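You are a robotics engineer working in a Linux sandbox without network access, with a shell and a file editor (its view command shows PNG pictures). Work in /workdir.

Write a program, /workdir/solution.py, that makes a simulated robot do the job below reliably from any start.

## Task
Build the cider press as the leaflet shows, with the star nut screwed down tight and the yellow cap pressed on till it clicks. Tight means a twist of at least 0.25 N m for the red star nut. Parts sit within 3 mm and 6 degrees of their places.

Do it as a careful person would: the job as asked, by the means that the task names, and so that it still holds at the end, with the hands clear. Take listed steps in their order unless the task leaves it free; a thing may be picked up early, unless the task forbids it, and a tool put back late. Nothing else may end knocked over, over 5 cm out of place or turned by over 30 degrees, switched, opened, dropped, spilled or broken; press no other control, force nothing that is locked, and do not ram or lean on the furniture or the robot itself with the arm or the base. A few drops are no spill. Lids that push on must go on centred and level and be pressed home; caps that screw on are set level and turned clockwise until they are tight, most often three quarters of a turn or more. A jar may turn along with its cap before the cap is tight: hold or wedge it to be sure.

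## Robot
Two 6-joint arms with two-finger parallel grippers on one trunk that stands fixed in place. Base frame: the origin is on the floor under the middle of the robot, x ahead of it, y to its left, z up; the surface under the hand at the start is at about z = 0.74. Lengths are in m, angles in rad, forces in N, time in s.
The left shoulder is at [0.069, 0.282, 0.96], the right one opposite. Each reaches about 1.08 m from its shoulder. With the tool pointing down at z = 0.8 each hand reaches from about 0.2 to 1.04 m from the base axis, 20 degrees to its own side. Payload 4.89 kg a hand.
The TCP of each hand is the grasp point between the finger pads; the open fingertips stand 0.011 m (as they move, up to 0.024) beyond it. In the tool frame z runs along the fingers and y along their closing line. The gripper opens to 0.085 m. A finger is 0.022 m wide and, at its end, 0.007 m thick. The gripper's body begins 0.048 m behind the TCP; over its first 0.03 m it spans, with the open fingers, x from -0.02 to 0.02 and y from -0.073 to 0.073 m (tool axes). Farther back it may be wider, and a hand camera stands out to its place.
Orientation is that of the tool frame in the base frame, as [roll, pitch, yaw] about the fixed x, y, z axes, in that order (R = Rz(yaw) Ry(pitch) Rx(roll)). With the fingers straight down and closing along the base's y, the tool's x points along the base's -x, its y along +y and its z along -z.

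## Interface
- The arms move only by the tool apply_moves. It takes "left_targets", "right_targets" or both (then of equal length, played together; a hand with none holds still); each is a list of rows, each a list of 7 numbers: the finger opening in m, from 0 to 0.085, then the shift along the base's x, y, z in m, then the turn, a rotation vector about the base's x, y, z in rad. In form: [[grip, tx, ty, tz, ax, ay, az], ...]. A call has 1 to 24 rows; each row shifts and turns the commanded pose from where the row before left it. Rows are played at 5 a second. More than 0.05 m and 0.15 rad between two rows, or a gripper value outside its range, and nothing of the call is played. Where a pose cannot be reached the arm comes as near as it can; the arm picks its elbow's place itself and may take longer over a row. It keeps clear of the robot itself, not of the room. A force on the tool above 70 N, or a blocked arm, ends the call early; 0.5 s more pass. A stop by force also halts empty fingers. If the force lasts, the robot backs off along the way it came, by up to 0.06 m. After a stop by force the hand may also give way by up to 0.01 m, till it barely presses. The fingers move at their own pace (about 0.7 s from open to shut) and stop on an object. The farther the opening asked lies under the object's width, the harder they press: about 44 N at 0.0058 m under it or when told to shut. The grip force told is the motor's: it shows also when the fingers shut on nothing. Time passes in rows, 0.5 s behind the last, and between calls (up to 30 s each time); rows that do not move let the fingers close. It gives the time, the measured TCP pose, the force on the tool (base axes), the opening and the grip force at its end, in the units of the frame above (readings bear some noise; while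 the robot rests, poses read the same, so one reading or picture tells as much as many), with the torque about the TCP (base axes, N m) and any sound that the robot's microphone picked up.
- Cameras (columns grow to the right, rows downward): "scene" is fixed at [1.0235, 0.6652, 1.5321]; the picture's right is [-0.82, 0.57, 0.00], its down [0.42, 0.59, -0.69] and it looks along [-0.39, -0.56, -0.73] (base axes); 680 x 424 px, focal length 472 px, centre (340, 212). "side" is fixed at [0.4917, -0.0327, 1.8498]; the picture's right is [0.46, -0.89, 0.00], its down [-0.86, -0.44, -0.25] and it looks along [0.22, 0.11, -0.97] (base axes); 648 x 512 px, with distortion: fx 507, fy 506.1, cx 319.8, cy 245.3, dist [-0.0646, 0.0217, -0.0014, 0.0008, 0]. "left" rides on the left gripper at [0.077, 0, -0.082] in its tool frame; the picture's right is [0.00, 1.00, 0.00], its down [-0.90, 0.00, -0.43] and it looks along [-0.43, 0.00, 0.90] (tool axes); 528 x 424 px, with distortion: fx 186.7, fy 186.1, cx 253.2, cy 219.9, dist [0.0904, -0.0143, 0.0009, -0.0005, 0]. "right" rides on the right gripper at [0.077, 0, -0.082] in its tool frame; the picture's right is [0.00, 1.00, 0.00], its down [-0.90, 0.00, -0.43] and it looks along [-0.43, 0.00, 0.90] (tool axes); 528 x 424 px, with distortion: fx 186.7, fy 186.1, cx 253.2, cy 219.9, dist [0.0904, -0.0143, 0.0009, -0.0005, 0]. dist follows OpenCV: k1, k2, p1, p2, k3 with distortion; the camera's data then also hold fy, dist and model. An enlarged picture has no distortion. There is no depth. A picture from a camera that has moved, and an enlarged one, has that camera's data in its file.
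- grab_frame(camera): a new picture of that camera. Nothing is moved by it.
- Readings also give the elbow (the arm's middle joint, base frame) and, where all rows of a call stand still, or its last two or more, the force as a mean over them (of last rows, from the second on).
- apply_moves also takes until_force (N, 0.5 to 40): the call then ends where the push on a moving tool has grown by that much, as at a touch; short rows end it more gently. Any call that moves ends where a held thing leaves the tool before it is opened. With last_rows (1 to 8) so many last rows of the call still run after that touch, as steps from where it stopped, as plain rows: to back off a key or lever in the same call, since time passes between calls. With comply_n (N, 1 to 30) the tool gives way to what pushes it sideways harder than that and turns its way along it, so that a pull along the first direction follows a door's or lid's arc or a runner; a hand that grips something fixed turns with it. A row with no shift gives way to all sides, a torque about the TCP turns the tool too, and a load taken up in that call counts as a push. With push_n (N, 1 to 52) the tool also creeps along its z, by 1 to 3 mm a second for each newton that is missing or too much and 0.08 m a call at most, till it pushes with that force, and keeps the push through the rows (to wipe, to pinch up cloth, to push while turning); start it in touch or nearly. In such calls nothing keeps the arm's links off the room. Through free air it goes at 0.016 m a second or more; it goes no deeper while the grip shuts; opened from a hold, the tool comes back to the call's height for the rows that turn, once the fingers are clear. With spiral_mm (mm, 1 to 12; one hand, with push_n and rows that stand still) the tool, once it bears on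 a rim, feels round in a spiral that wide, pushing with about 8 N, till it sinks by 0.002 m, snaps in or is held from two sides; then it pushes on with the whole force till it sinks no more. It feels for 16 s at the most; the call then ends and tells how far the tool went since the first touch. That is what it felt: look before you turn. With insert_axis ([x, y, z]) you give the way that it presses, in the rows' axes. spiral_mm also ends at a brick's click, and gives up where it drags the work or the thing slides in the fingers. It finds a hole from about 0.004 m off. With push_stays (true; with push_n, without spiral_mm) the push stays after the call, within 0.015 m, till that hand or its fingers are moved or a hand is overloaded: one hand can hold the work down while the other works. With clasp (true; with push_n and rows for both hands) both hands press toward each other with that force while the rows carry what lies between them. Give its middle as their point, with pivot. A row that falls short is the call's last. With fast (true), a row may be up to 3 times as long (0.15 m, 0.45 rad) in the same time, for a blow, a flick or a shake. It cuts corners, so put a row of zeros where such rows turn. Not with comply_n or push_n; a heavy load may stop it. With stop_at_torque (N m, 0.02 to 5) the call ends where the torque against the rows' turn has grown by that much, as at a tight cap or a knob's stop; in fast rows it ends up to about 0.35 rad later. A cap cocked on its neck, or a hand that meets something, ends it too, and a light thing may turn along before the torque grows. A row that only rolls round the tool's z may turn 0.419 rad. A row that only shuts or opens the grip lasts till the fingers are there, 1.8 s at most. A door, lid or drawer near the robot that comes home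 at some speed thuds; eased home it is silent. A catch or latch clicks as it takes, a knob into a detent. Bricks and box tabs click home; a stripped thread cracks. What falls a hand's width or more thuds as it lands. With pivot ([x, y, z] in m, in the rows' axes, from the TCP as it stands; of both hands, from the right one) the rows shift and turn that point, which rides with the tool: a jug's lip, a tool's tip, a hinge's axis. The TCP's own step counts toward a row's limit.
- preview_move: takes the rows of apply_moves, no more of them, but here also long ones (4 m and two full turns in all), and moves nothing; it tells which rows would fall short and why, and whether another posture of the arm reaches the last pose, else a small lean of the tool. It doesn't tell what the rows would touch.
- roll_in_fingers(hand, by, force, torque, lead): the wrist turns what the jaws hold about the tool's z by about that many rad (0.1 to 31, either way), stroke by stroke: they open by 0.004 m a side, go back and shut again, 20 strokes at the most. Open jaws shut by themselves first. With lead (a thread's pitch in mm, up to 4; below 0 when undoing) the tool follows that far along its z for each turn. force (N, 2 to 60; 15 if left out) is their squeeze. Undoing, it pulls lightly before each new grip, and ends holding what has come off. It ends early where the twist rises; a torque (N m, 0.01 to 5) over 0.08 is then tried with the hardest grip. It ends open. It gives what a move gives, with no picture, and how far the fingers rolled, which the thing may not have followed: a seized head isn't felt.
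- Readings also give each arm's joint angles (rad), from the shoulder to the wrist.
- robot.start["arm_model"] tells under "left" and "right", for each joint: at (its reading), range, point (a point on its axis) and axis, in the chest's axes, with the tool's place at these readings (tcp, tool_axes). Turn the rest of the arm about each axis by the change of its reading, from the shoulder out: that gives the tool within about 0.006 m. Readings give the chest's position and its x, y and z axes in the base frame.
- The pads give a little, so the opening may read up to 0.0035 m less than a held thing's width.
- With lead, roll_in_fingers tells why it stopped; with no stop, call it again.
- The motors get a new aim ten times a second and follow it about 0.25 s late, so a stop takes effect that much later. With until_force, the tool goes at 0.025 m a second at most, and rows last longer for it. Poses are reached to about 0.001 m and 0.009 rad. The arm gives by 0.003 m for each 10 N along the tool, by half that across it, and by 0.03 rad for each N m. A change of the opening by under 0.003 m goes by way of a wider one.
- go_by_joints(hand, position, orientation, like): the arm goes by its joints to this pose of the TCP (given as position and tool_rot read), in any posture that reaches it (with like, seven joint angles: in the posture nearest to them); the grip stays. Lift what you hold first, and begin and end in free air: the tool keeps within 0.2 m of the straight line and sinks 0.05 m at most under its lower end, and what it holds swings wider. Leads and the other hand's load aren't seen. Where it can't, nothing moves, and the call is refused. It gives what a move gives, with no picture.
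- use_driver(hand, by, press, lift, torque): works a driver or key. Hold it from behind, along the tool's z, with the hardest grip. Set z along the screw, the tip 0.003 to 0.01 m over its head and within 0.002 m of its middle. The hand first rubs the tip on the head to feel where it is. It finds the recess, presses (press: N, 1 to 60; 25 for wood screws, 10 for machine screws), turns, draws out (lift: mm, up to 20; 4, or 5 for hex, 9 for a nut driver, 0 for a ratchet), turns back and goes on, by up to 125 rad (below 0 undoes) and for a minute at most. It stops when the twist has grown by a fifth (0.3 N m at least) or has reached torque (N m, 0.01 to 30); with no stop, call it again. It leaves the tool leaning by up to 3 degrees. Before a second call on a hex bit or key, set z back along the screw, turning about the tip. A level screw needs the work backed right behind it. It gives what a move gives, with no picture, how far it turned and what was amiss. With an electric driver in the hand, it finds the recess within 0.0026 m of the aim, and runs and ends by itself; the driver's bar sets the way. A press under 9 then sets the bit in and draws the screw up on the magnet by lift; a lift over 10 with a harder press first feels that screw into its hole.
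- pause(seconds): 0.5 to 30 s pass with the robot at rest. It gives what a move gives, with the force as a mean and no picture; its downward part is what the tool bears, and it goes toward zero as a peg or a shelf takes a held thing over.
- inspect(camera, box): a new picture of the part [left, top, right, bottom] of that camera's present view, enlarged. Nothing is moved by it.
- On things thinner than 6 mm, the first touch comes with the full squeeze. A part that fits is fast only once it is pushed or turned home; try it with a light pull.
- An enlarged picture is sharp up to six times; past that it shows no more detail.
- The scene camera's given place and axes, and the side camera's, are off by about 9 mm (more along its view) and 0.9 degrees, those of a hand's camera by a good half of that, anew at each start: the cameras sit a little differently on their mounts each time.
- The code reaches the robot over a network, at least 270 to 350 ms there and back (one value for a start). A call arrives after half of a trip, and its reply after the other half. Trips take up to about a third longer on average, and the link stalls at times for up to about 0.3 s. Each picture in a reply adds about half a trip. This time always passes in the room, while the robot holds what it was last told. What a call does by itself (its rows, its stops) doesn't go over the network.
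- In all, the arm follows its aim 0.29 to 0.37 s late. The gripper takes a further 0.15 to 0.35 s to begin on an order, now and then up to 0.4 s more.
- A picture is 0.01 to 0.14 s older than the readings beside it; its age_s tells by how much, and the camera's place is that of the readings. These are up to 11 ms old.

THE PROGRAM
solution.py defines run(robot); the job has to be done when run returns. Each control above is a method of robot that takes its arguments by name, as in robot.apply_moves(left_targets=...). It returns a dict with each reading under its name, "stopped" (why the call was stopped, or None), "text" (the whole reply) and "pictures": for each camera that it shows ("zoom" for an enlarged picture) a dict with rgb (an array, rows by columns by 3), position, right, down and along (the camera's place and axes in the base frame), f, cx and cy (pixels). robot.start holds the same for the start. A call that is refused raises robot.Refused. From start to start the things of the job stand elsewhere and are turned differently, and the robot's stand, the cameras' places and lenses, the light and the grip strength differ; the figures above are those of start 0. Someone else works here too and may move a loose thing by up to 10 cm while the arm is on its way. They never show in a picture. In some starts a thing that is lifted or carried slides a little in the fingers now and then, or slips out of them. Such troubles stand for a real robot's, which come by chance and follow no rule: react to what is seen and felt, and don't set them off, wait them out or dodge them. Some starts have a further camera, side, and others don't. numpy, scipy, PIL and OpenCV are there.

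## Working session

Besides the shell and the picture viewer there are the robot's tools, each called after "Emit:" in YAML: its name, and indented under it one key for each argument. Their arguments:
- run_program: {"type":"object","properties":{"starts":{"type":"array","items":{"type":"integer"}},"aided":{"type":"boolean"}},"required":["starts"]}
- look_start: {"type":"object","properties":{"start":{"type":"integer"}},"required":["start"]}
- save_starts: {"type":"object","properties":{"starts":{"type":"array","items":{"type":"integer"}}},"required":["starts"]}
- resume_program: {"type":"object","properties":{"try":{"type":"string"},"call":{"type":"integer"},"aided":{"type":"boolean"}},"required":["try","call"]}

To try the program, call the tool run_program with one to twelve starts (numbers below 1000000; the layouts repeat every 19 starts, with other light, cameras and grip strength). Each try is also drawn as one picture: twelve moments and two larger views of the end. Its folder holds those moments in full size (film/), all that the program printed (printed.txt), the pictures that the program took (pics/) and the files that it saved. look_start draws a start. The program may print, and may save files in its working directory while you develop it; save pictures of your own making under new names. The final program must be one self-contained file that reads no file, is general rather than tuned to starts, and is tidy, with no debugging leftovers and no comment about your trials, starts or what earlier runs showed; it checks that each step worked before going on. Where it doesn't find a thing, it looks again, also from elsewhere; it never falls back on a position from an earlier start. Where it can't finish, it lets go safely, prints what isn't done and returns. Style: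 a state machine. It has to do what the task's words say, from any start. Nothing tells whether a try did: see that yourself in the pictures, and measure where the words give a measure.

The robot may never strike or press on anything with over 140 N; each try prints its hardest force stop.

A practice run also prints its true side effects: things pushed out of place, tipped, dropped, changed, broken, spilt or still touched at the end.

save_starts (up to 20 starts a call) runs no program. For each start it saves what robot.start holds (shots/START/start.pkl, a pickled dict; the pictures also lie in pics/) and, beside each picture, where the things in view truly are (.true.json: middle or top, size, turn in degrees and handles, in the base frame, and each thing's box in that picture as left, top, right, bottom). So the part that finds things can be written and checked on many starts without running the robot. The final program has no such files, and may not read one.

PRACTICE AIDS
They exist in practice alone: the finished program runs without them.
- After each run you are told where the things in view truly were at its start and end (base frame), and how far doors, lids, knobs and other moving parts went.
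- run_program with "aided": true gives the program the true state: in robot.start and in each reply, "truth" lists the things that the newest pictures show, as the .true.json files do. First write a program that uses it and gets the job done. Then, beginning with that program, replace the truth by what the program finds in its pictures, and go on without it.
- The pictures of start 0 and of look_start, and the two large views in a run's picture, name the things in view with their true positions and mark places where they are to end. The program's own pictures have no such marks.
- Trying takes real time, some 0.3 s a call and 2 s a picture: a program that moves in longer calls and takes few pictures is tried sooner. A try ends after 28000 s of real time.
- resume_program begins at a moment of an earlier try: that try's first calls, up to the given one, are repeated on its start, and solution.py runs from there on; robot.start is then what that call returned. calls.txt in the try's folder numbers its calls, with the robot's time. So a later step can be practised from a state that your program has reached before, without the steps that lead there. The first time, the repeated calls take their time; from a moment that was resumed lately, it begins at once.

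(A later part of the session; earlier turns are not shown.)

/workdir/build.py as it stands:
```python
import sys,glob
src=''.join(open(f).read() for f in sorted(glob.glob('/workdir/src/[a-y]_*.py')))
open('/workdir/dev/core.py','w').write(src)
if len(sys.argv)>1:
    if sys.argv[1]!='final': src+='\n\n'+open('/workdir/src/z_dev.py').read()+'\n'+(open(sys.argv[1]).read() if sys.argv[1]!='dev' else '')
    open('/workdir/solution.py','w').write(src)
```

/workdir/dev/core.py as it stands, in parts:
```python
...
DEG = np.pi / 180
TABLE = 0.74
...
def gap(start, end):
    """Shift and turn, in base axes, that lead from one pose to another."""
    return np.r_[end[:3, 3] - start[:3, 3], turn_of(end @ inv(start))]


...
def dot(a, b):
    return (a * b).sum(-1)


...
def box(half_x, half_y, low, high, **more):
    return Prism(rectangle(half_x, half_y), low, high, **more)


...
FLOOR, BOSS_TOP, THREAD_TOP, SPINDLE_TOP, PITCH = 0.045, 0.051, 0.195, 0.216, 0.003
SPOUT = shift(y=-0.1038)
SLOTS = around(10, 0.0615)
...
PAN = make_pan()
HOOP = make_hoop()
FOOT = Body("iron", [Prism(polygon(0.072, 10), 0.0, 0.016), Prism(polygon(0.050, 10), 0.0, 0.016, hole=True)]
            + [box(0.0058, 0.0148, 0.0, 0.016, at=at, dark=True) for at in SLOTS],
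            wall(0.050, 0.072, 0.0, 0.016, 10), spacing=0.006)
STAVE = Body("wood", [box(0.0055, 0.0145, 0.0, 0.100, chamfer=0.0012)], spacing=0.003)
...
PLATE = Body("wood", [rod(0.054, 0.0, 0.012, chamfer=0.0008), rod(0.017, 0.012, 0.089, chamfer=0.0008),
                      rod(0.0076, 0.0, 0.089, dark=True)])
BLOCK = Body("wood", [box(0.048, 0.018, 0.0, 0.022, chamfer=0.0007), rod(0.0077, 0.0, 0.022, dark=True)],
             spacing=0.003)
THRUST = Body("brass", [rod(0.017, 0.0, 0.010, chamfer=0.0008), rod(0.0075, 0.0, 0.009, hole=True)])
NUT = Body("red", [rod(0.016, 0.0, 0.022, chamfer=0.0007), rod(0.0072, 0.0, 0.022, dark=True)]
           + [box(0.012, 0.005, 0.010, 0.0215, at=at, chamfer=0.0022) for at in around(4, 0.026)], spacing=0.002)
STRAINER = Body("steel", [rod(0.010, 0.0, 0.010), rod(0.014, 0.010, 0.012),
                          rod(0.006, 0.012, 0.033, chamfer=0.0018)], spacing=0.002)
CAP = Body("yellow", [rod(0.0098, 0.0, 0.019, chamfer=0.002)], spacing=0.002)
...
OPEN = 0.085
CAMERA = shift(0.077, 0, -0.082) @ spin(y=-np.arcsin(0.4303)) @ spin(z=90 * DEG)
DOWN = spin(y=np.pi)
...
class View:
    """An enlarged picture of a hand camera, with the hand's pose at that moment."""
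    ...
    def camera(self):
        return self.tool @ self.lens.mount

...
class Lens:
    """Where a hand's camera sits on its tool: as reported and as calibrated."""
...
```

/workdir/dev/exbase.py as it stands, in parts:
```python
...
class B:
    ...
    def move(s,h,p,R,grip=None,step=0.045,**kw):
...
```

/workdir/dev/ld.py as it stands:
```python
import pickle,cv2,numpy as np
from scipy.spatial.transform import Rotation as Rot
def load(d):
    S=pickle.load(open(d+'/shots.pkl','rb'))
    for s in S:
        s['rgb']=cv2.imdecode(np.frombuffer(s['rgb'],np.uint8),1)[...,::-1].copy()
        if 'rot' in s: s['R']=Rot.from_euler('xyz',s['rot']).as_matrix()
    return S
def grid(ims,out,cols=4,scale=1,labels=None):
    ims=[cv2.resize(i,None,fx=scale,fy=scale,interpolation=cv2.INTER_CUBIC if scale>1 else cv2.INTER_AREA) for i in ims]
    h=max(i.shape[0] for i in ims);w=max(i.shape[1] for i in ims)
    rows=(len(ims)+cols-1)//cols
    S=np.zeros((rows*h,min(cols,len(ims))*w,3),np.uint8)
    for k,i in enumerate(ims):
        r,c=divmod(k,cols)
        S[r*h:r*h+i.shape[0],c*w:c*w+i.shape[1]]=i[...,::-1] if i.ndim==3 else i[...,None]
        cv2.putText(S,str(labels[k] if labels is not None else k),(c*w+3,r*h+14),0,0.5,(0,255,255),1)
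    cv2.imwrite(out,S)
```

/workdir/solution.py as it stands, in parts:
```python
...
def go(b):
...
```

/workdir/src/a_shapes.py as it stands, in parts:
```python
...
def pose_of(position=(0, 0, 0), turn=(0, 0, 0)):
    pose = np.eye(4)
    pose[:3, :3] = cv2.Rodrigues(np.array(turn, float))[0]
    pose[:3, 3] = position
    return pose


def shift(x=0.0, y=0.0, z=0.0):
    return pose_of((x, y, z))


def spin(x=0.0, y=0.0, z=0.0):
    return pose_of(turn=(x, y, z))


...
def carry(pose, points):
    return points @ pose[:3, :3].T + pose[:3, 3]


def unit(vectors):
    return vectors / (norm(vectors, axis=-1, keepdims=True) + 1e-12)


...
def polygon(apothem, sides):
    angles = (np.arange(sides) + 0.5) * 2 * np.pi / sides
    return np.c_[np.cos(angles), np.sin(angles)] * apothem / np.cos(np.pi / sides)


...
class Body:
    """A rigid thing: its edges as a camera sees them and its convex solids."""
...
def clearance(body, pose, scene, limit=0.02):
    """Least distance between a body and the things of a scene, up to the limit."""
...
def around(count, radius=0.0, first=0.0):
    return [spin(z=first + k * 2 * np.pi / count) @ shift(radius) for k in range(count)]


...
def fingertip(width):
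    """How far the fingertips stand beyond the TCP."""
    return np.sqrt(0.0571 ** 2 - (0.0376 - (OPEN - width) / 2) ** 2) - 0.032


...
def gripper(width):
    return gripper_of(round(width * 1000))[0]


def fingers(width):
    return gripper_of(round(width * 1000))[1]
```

View /workdir/s1.png

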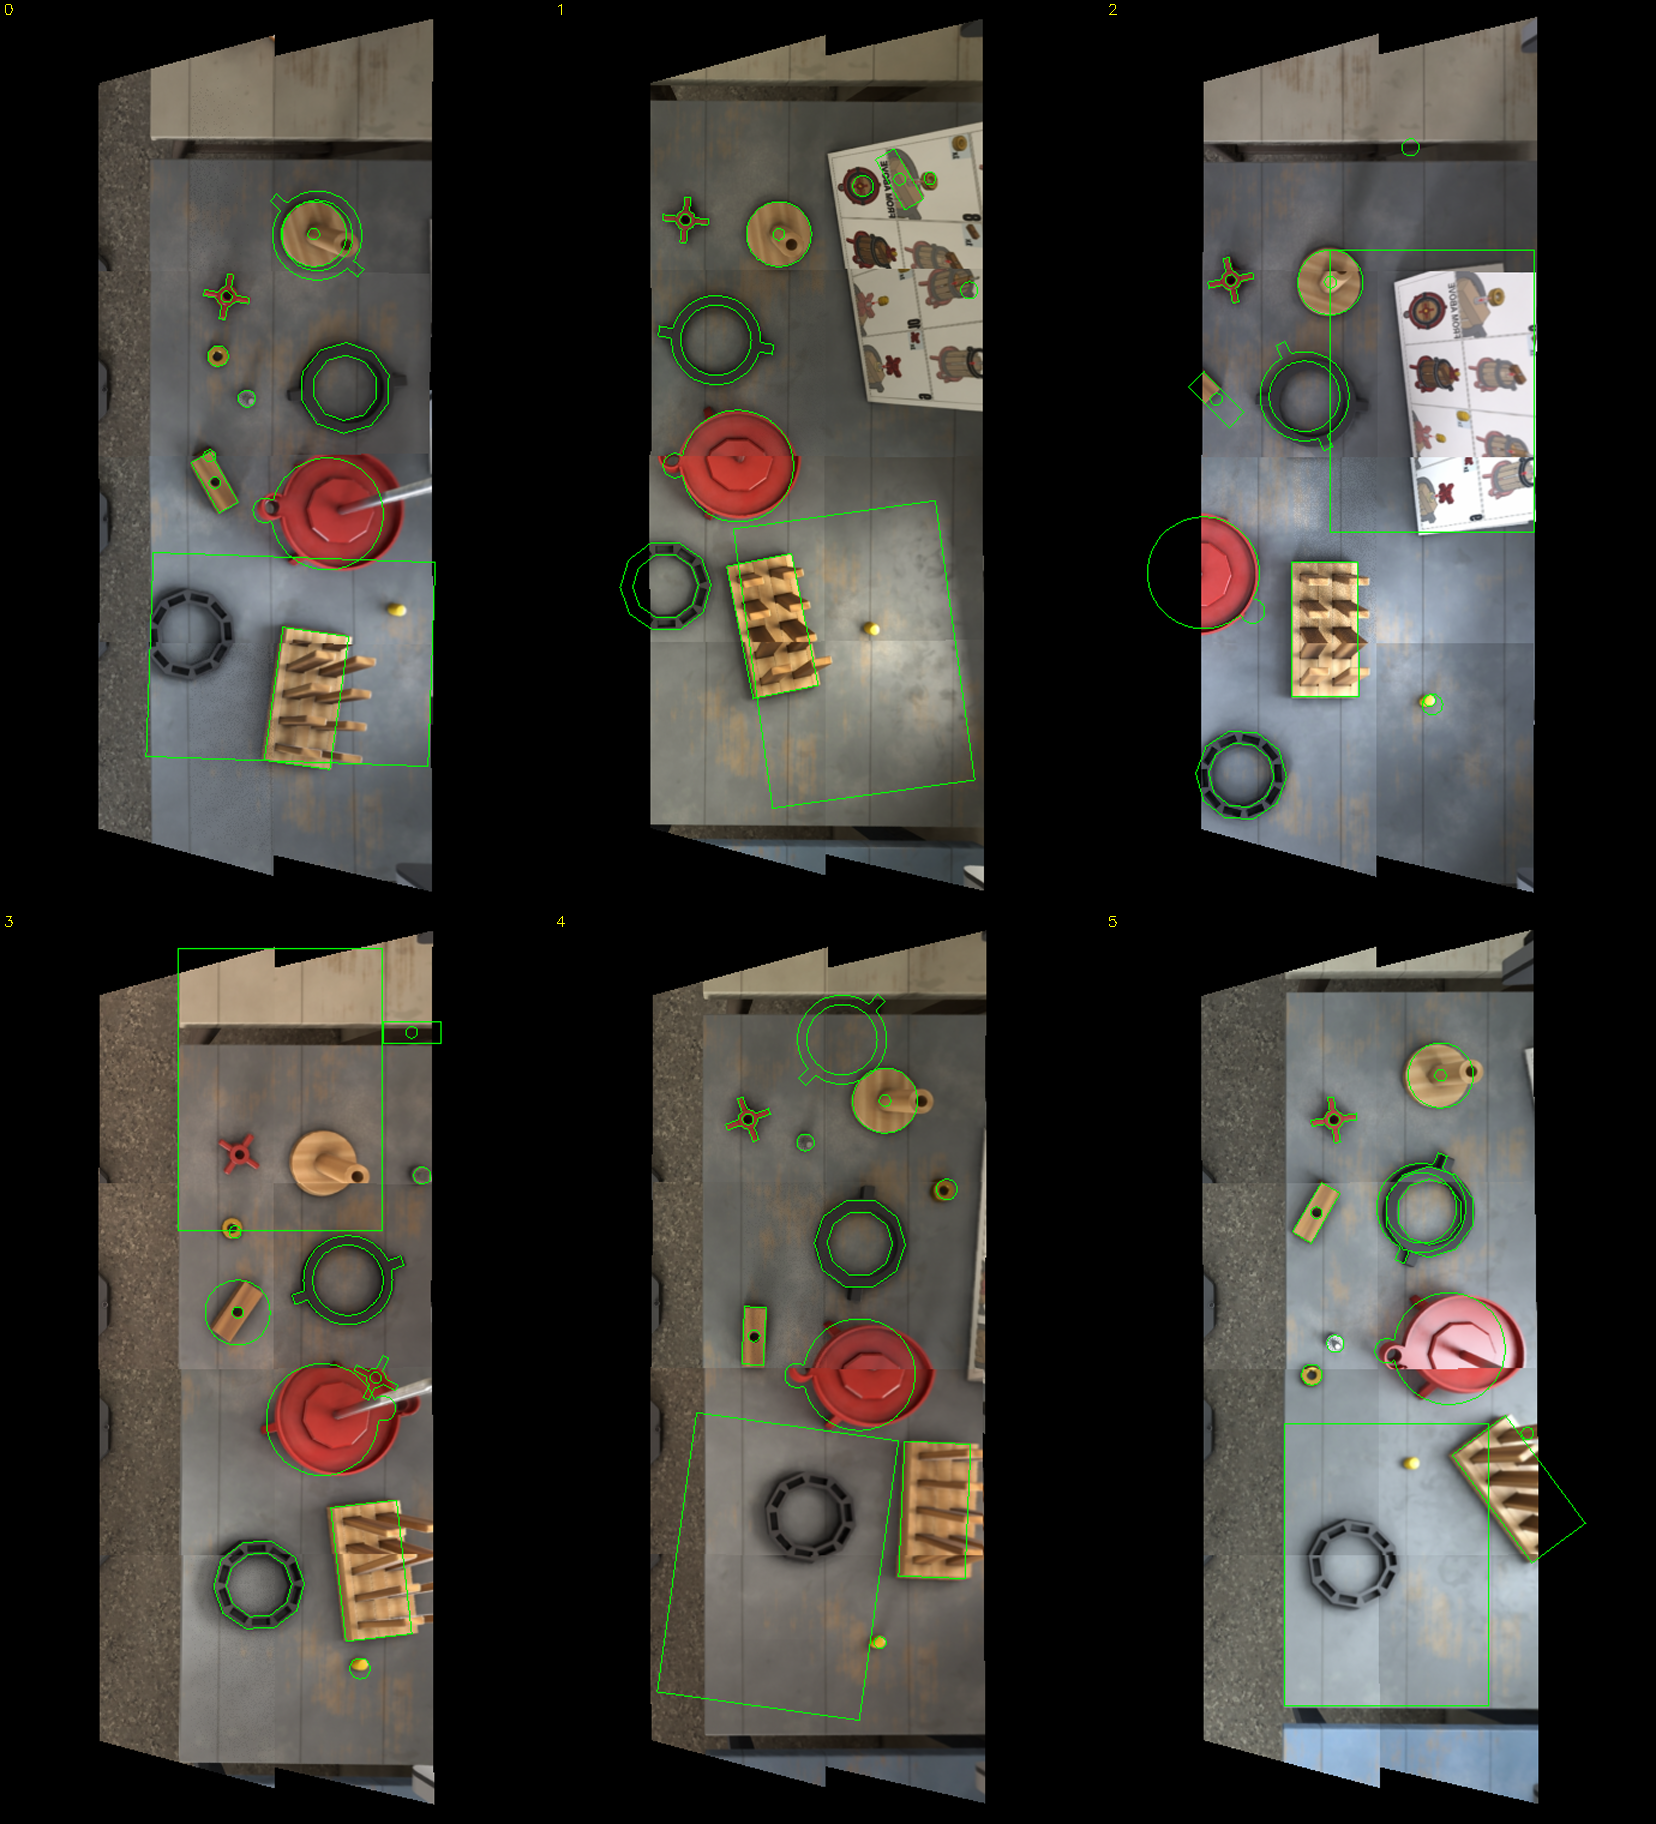

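```bash
cd /workdir && cat > src/d_arm.py <<'EOF'


# ---------------------------------------------------------------- arms

UPPER_ARM, FOREARM, WRIST_SIDE, WRIST_AHEAD, HAND = 0.425, 0.392, 0.134, 0.1, 0.242
ROW_SHIFT, ROW_TURN, MAX_ROWS, MAX_ROLL = 0.045, 0.135, 24, 2.8
FURNITURE = [(Body("table", [box(0.5, 1.0, -0.1, -0.002)], spacing=1), shift(0.7, 0, TABLE)),
             (Body("iron", [box(0.15, 0.56, 0.0, 0.3)], spacing=1), shift(0.03, 0, 0.75))]


class Trouble(Exception):
    """Something did not go as planned; the state machine decides what follows."""


class Dropped(Trouble):
    """The held thing is no longer between the fingers."""


def eased(length):
    """Fractions of a way of so many rows, with a gentle start and end."""
    count = int(np.ceil(length + min(1.2, length)))
    ranks = np.arange(count) + 0.5
    speeds = np.minimum(1, np.minimum(ranks, count - ranks) / 1.25)
    return np.cumsum(speeds) / speeds.sum()


def rows_for(change):
    return max(norm(change[:3]) / ROW_SHIFT, norm(change[3:]) / ROW_TURN, 1e-6)


class Rig:
    """The robot and its newest readings."""

    def __init__(self, robot):
        self.robot, self.now = robot, dict(robot.start)
        self.arms = [Arm(self, "left", 1), Arm(self, "right", -1)]

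    def play(self, moves, **options):
        """Plays each arm's rows together and tells why they ended early, if they did."""
        count = max(map(len, moves.values()))
        calls = -(-count // MAX_ROWS)
        for part in np.array_split(np.arange(count), calls):
            targets = {f"{arm.name}_targets": [[float(arm.grip), *map(float, rows[k] if k < len(rows) else np.zeros(6))]
                                               for k in part] for arm, rows in moves.items()}
            self.now.update(self.robot.apply_moves(**targets, **options))
            for arm in moves:
                arm.check_load()
            if self.now["stopped"]:
                return self.now["stopped"]
        return None


class Arm:
    """One arm with its gripper and camera.

    Its joints are swing, shoulder, elbow and the tool's pitch, side lean and roll.
    """

    def __init__(self, rig, name, side):
        self.rig, self.name, self.side = rig, name, side
        self.base = np.array([0.06, 0.42 * side, 0.96])
        self.rest = shift(0.40, 0.68 * side, 1.16) @ spin(z=0.5 * side) @ DOWN
        self.optics = rig.now["pictures"][name]
        self.lens = Lens(CAMERA)
        self.grip = OPEN
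        self.load, self.hold, self.held_width = None, None, None

    def reading(self, name):
        return np.array(self.rig.now[f"{self.name}_{name}"], float)

    @property
    def pose(self):
        return pose_of(self.reading("position"), Rotation.from_euler("xyz", self.reading("tool_rot")).as_rotvec())

    @property
    def width(self):
        return float(np.clip(self.reading("width"), 0, OPEN))

    def heading(self, point):
        """The direction in which the arm reaches for a point."""
        reach = point[:2] - self.base[:2]
        return np.arctan2(reach[1], reach[0]) + self.side * np.arcsin(min(1, WRIST_SIDE / norm(reach)))

    def solve(self, pose, slack=0.0):
        """The joints for a tool pose, or None if it is out of reach."""
        wrist = pose[:3, 3] - HAND * pose[:3, 2]
        swing = self.heading(wrist)
        back = spin(z=-swing)[:3, :3]
        axes, (ahead, _, up) = back @ (pose @ DOWN)[:3, :3], back @ (wrist - self.base)
        pitch, lean, roll = np.arctan2(axes[0, 2], axes[2, 2]), -np.arcsin(axes[1, 2]), np.arctan2(*axes[1, :2])
        ahead, up = ahead - WRIST_AHEAD * np.cos(pitch), up + WRIST_AHEAD * np.sin(pitch)
        cosine = (ahead ** 2 + up ** 2 - UPPER_ARM ** 2 - FOREARM ** 2) / (2 * UPPER_ARM * FOREARM)
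        elbow = np.arccos(np.clip(cosine, -1, 1))
        if not (0.25 - slack < elbow < 2.6 + slack and abs(roll) < MAX_ROLL + slack and abs(lean) < 1 + slack):
            return None
        shoulder = np.arctan2(ahead, up) - np.arctan2(FOREARM * np.sin(elbow), UPPER_ARM + FOREARM * np.cos(elbow))
        return np.array([swing, shoulder, elbow, pitch, lean, roll])

    def frames(self, joints):
        """The tool's pose and points along the forearm and the wrist."""
        swing, shoulder, elbow, pitch, lean, roll = joints
        bend = UPPER_ARM * np.array([np.sin(shoulder), 0, np.cos(shoulder)])
        end = bend + FOREARM * np.array([np.sin(shoulder + elbow), 0, np.cos(shoulder + elbow)])
        across = end - (0, self.side * WRIST_SIDE, 0)
        wrist = across + WRIST_AHEAD * np.array([np.cos(pitch), 0, -np.sin(pitch)])
        base = pose_of(self.base, (0, 0, swing))
        tool = base @ pose_of(wrist, (0, pitch, 0)) @ spin(x=lean) @ spin(z=roll) @ DOWN @ shift(z=HAND)
        chain = [(bend + end) / 2, end, across, wrist]
        return tool, carry(base, np.vstack([np.linspace(a, b, 5) for a, b in zip(chain, chain[1:])]))

    def room(self, joints, scene, width, limit=0.02, loaded=False):
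        """How far the arm, and its load if asked, stays from the things of a scene."""
        tool, bones = self.frames(joints)
        scene = [*scene, *FURNITURE]
        for thing, place in scene[:-1]:
            limit = min(limit, thing.distance(carry(inv(place), bones), 0.1) - 0.065)
        limit = clearance(gripper(width), tool, scene, limit)
        return clearance(self.load, tool @ self.hold, scene, limit) if loaded and self.load else limit

    def reachable(self, pose):
        """The pose, drawn toward the arm's base as far as its reach requires."""
        inward = np.r_[unit(self.base[:2] - pose[:2, 3]), 0]
        for distance in np.arange(0, 0.4, 0.015):
            nearer = pose_of(inward * distance) @ pose
            if self.solve(nearer) is not None:
                return nearer
        return None

    def routes(self, start, goal):
        """Ways between two postures, from the straight one to ever higher and wider ones."""
        yield [start, goal]
        ends = [self.frames(joints)[0] for joints in (start, goal)]
        top = max(end[2, 3] for end in ends)
        for swerve in (0.0, 0.1, -0.1, 0.2, -0.2):
            for height in np.arange(top, max(top + 0.05, 1.26), 0.03):
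                raised = [self.reachable(shift(z=height - end[2, 3]) @ end) for end in ends]
                if all(pose is not None for pose in raised):
                    first, last = (self.solve(pose) for pose in raised)
                    detour = [(first + last) / 2 + (swerve * self.side, 0, 0, 0, 0, 0)] if swerve else []
                    yield [start, first, *detour, last, goal]

    def route(self, start, goal, scene):
        """The postures of a way that keeps clear of the scene."""
        width = self.width if self.load else max(self.width, self.grip)
        ends = [(self.frames(joints)[0][:3, 3], self.room(joints, scene, width, loaded=True))
                for joints in (start, goal)]
        best, least = None, -np.inf
        for corners in self.routes(start, goal):
            margin = 0.0
            samples = np.vstack([np.linspace(a, b, int(2.5 * self.length(a, b)) + 2)[1:]
                                 for a, b in zip(corners, corners[1:])])[:-1]
            for joints in samples[np.argsort(np.arange(len(samples)) % 5, kind="stable")]:
                place = self.frames(joints)[0][:3, 3]
                wanted = min(0.018, *(room - 0.004 + 0.3 * norm((place - end)[:2]) for end, room in ends))
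                margin = min(margin, self.room(joints, scene, width, loaded=True) - wanted)
                if margin <= least:
                    break
            if margin > least:
                best, least = corners, margin
            if least >= 0:
                break
        if least < -0.012:
            raise Trouble(f"the {self.name} arm finds no clear way")
        return best

    def length(self, start, goal):
        """How many rows a straight way between two postures takes."""
        poses = [self.frames(joints)[0] for joints in np.linspace(start, goal, 9)]
        return 8 * max(rows_for(gap(a, b)) for a, b in zip(poses, poses[1:]))

    def rows_to(self, pose, scene):
        start, goal = self.solve(self.pose, slack=0.5), self.solve(pose, slack=0.1)
        if start is None or goal is None:
            raise Trouble(f"a place is out of the {self.name} arm's reach")
        corners = self.route(start, goal, scene)
        poses = [self.pose] + [self.frames(a + (b - a) * part)[0] for a, b in zip(corners, corners[1:])
                               if norm(b - a) > 1e-4 for part in eased(self.length(a, b))]
        return [gap(a, b) for a, b in zip(poses, poses[1:])]

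    def play(self, rows, **options):
        stop = self.rig.play({self: rows}, **options)
        if stop and not options:
            raise Trouble(f"the {self.name} arm was stopped: {stop}")
        return stop

    def travel(self, pose, scene):
        """Goes to a pose by a clear way and comes to rest there."""
        self.play(self.rows_to(pose, scene) + [np.zeros(6)])
        if norm(gap(self.pose, pose)[:3]) > 0.012:
            raise Trouble(f"the {self.name} arm fell short of its aim")

    def glide(self, *poses, pace=1.0, rest=1):
        """Goes straight from pose to pose."""
        rows = []
        for start, end in zip((self.pose, *poses), poses):
            change = gap(start, end)
            rows += [change * part for part in np.diff(eased(rows_for(change) / pace), prepend=0)]
        self.play(rows + [np.zeros(6)] * rest)

    def feel_down(self, steps, force):
        """Sinks by these steps; true if a touch of that force ended it."""
        return bool(self.play([(0, 0, -step, 0, 0, 0) for step in steps], until_force=force))

    def set_grip(self, width):
        self.grip = width
        self.play([np.zeros(6)])

    def take(self, body, hold):
        self.load, self.hold, self.held_width = body, hold, self.width

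    def let_go(self, width):
        self.load = None
        self.set_grip(width)

    def check_load(self):
        if self.load and (self.width < self.held_width - 0.006 or "left the tool" in (self.rig.now["stopped"] or "")):
            self.load = None
            raise Dropped(f"the {self.name} hand lost what it held")

    def picture(self, points):
        """An enlarged picture that shows these points."""
        local = carry(inv(self.pose @ self.lens.mount), points)
        rays = np.clip(local[:, :2] / np.maximum(local[:, 2:], 0.02), -1.2, 1.2)
        optics, size = self.optics, np.array(self.optics["rgb"].shape[1::-1])
        pixels = rays * (1 + optics["dist"][0] * dot(rays, rays))[:, None] * optics["f"] + (optics["cx"], optics["cy"])
        half = size / 2 * np.clip(((np.ptp(pixels, axis=0) + 8) / size).max(), 1 / 6, 0.8)
        middle = np.clip((pixels.min(0) + pixels.max(0)) / 2, half, size - half)
        reply = self.rig.robot.inspect(camera=self.name, box=[int(value) for value in (*middle - half, *middle + half)])
        return View(reply["pictures"]["zoom"], self.lens, self.width)

    def look_at(self, point, radius, height, scene, turn=0.0, lean=0.0):
        """Goes above a point and takes a picture of its surroundings."""
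        for extra in (0.0, 0.04, 0.08, 0.13):
            pose = self.reachable(pose_of(point, (0, 0, self.heading(point))) @ spin(y=-lean) @ spin(z=turn)
                                  @ shift(z=height + extra) @ DOWN)
            if pose is not None and self.room(self.solve(pose), scene, OPEN) >= 0.02:
                self.travel(pose, scene)
                return self.picture(point + np.c_[polygon(radius, 12), np.zeros(12)])
        raise Trouble(f"the {self.name} camera finds no place to look from")
EOF
cat > src/e_steps.py <<'EOF'


# ---------------------------------------------------------------- steps and grasps

Grasp = namedtuple("Grasp", "tool width opening early cost")
Move = namedtuple("Move", "arm grasp turn seat")


def grasps(at, width, depth, tilts, headings=(0,), slack=0.014, early=0.0, cost=0.0):
    """Ways to pinch a part from above, with the pads' hold centred below a point of its top.

    A positive tilt points the fingers along the heading, with the camera low behind them.
    early is how far above its seat the part has to be let go.
    """
    pad = np.array(list(itertools.product(np.linspace(-0.011, 0.011, 12), [0], np.linspace(-0.037, 0, 20))))
    found = []
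    for heading, tilt in itertools.product(headings, tilts):
        hand = spin(y=-tilt * DEG) @ DOWN
        points = carry(hand, pad + (0, 0, fingertip(width)))
        rise = -depth - points[:, 2].min()
        along = -points[points[:, 2] + rise < 0, 0].mean()
        found.append(Grasp(pose_of(at, (0, 0, heading * DEG)) @ shift(along, 0, rise) @ hand,
                           width, min(OPEN, width + slack), early, cost + abs(tilt) / 60))
    return found


class Step:
    """A part of the kit, its seat on the pan and how it gets there.

    turns is the number of turns about its axis that look alike, entries the heights
    above the seat at which it may first touch something.
    """

    def __init__(self, name, body, seat, turns, entries, grasps):
        self.name, self.body, self.seat, self.entries, self.grasps = name, body, seat, entries, grasps
        self.round = turns is None
        self.turns = around(turns or 18)
        self.period = 2 * np.pi / len(self.turns)


def leaflet_steps():
    slanted = (0, 15, -15, 30, -30)
    stave_grasps = [grasp for along in (0.0, 0.004, -0.004) for grasp in grasps(
        (0, along, 0.1), 0.011, 0.02, (30, 36, 42, -30, -36, -42), [90], slack=0.010, cost=50 * abs(along))]
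    return [
        Step("strainer", STRAINER, SPOUT @ shift(z=0.0345), None, [0.0205, 0.01],
             grasps((0, 0, 0.033), 0.012, 0.011, slanted)),
        Step("foot ring", FOOT, shift(z=FLOOR), 10, [0.006],
             grasps((0.061, 0, 0.016), 0.022, 0.0125, (-36, -42, 36, 42), (90, -90), slack=0.01, early=0.0035)),
        *(Step("stave", STAVE, slot @ shift(z=FLOOR), 2, [0.016], stave_grasps) for slot in SLOTS),
        Step("top hoop", HOOP, shift(z=0.132), 2, [0.013],
             grasps((0.088, 0, 0.016), 0.016, 0.013, slanted, (0, 180))),
        Step("pressing plate", PLATE, shift(z=BOSS_TOP), None, [SPINDLE_TOP - BOSS_TOP, 0.097],
             grasps((0, 0, 0.089), 0.034, 0.024, (24, 30, 36, -24, -30, -36), slack=0.01)),
        Step("pressure block", BLOCK, shift(z=0.140), 2, [SPINDLE_TOP - 0.140],
             grasps((0, 0, 0.022), 0.036, 0.011, slanted)),
        Step("thrust ring", THRUST, shift(z=0.162), None, [SPINDLE_TOP - 0.162],
             grasps((0, 0, 0.010), 0.034, 0.008, slanted)),
        Step("star nut", NUT, shift(z=0.172), 4, [SPINDLE_TOP - 0.172],
             grasps((0, 0, 0.0215), 0.076, 0.010, [0], early=THREAD_TOP - 0.172 + 0.002)),
        Step("yellow cap", CAP, shift(z=0.2), None, [SPINDLE_TOP - 0.2],
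             grasps((0, 0, 0.019), 0.0196, 0.012, slanted))]


def awkwardness(joints):
    elbow, pitch, lean, roll = joints[2:]
    return (0.15 * abs(roll) + 2 * max(0, abs(roll) - 2.4) + 3 * max(0, 0.6 - elbow)
            + 3 * max(0, elbow - 2.3) + 0.3 * abs(lean) + 0.5 * max(0, pitch))


def easiest(arm, grasp, poses, rise, scene):
    """The cost and the number of the pose at which the arm can best hold a part."""
    options = []
    for number, pose in enumerate(poses):
        postures = [arm.solve(shift(z=height) @ pose @ grasp.tool) for height in (0, rise)]
        if all(joints is not None for joints in postures):
            options.append((max(map(awkwardness, postures)), number, postures[0]))
    best = (np.inf, None)
    for cost, number, joints in sorted(options, key=lambda option: option[0]):
        if cost < best[0]:
            room = min(arm.room(joints, scene, width, 0.005) for width in (grasp.width, grasp.opening))
            if room > 0.0003:
                best = min(best, (cost + 250 * (0.005 - room), number))
    return best


def plan_move(arms, step, start, seat, scene, barred=()):
    """Chooses the arm, the grasp and the turns at which a part is taken and seated."""
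    best, least = None, np.inf
    for arm, grasp in sorted(itertools.product(arms, step.grasps), key=lambda pair: pair[1].cost):
        cost = grasp.cost + 2 * max(0, -arm.side * start[1, 3]) + 2 * sum(
            arm is move.arm and grasp is move.grasp for move in barred)
        if cost >= least:
            continue
        seats = [seat @ turn for turn in step.turns]
        placing, seated = easiest(arm, grasp, [shift(z=grasp.early) @ pose for pose in seats],
                                  step.entries[0] + 0.012 - grasp.early, scene)
        if cost + placing >= least:
            continue
        picking, taken = easiest(arm, grasp, [start @ turn for turn in step.turns], 0.05, scene)
        if cost + placing + picking < least:
            best, least = Move(arm, grasp, step.turns[taken], step.turns[seated]), cost + placing + picking
    return best
EOF
python3 build.py; cd dev; cat > t6.py <<'EOF'
from vt import *
import sys
class Fake:
    def __init__(s,k): s.start=pickle.load(open(f'../shots/{k}/start.pkl','rb'))
def truth(k):
    T={}
    for c in('scene','side','left','right'):
        try: J=json.load(open(f'../shots/{k}/pics/000_{c}.true.json'))['things']
        except FileNotFoundError: continue
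        for t in J: T[(t['name'],tuple(t['centre']))]=t
    return list(T.values())
NAMES={'slotted foot ring':'foot ring','top hoop':'top hoop','pressing plate':'pressing plate','pressure block':'pressure block','thrust ring':'thrust ring'}
if __name__=='__main__':
  for k in map(int,sys.argv[1:]):
    rig=Rig(Fake(k)); T=truth(k); P=lambda t:shift(*t['centre'][:2],t['foot_top_z'][0])@spin(z=t['yaw']*DEG)
    for a in rig.arms: assert abs(a.frames(a.solve(a.pose))[0]-a.pose).max()<1e-6
    pan=[P(t)@shift(y=.012) for t in T if 'pan' in t['name']][0]
    steps=leaflet_steps(); staves=[P(t) for t in T if 'stave' in t['name']]
    loose={NAMES[t['name']]:P(t) for t in T if t['name'] in NAMES}
    B={s.name:s.body for s in steps}; placed=[(PAN,pan)]; out=[]; t0=time.time()
    L=rig.arms[0]; steps[2:12]=sorted(steps[2:12],key=lambda s:-norm((pan@s.seat)[:2,3]-L.base[:2]))
    for s in steps:
        if s.name=='stave':
            if not staves: continue
            staves.sort(key=lambda p:norm(p[:2,3]-L.base[:2])); st=staves.pop(0)
        else: st=loose.pop(s.name,None)
        if st is None: st=shift(.5,-.3,.74) if s.name!='yellow cap' else shift(.5,.5,.74)
        scene=placed+[(B[n],p) for n,p in loose.items()]+[(STAVE,p) for p in staves]
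        m=plan_move(rig.arms,s,st,pan@s.seat,scene)
        if m is None: out.append(s.name[:5]+':NONE')
        else:
            a=m.arm; g=m.grasp; p0=st@m.turn@g.tool; p1=pan@s.seat@m.seat@g.tool
            j1=a.solve(shift(z=g.early)@p1); tl=np.degrees(np.arcsin(-g.tool[2,0]))
            a.load,a.hold=s.body,inv(g.tool); rig.now[a.name+'_width']=g.width
            try: r=len(a.route(a.solve(shift(z=.05)@p0),a.solve(shift(z=s.entries[0]+.01)@p1),scene))
            except Trouble: r='X'
            a.load=None
            out.append(f"{s.name[:5]}:{a.name[0]}{tl:.0f} r{a.room(j1,scene,g.opening)*1e3:.0f} e{j1[2]:.1f} w{r}")
        placed.append((s.body,pan@s.seat))
    print(k,'%.0fs'%(time.time()-t0),' | '.join(out))
EOF
python3 t6.py 0 6 16 7
```

```text
0 47s strai:r0 r2 e1.2 w4 | foot :l36 r2 e1.8 w4 | stave:l30 r6 e1.0 w4 | stave:l30 r5 e1.2 w5 | stave:l30 r5 e1.4 w4 | stave:l30 r5 e1.5 w5 | stave:l30 r5 e1.7 w4 | stave:l30 r5 e1.7 w4 | stave:l30 r5 e1.7 w4 | stave:l30 r5 e1.7 w4 | stave:l30 r5 e1.6 w4 | stave:l30 r5 e1.5 w4 | top h:r0 r10 e0.9 w4 | press:r24 r4 e1.3 w4 | press:l0 r7 e1.2 w4 | thrus:r15 r4 e1.0 w4 | star :r0 r20 e0.5 w4 | yello:l0 r10 e1.1 w4
6 32s strai:r0 r2 e1.3 w4 | foot :l-36 r2 e2.1 w4 | stave:l-30 r5 e2.1 w4 | stave:l-30 r5 e2.1 w4 | stave:l-30 r5 e2.0 w5 | stave:l-30 r5 e2.0 w4 | stave:l-30 r5 e2.0 w4 | stave:l-30 r5 e2.0 w4 | stave:l-30 r5 e2.1 w5 | stave:l-30 r5 e2.1 w4 | stave:r30 r5 e2.0 w4 | stave:r30 r5 e1.8 w4 | top h:r0 r10 e1.2 w4 | press:r24 r3 e1.9 w4 | press:r0 r7 e1.5 w4 | thrus:r0 r3 e1.5 w4 | star :r0 r20 e1.4 w4 | yello:l0 r10 e2.2 w4
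16 38s strai:r0 r2 e1.4 w4 | foot :l36 r2 e1.5 w4 | stave:l30 r6 e0.5 w4 | stave:l30 r5 e0.7 w4 | stave:l30 r5 e1.1 w4 | stave:l30 r5 e1.2 w4 | stave:l30 r5 e1.4 w4 | stave:l30 r5 e1.4 w4 | stave:l30 r5 e1.5 w4 | stave:l30 r5 e1.4 w4 | stave:l30 r5 e1.3 w4 | stave:l30 r5 e1.2 w4 | top h:r0 r10 e0.7 w4 | press:r24 r4 e1.5 w4 | press:r0 r7 e1.0 w4 | thrus:r0 r3 e0.9 w4 | star :r0 r20 e0.9 w4 | yello:l0 r10 e0.6 w4
7 39s strai:r0 r2 e1.3 w4 | foot :l36 r2 e1.6 w4 | stave:l30 r6 e0.4 w4 | stave:l30 r5 e0.9 w4 | stave:l30 r5 e1.0 w4 | stave:l30 r5 e1.3 w4 | stave:l30 r5 e1.4 w4 | stave:l30 r5 e1.5 w4 | stave:l30 r5 e1.5 w4 | stave:l30 r5 e1.5 w5 | stave:l30 r5 e1.4 w4 | stave:l30 r5 e1.1 w4 | top h:r0 r10 e1.1 w4 | press:r24 r4 e1.4 w4 | press:r0 r7 e0.9 w4 | thrus:r0 r3 e0.8 w4 | star :r0 r20 e0.8 w4 | yello:l0 r10 e0.7 w4
```

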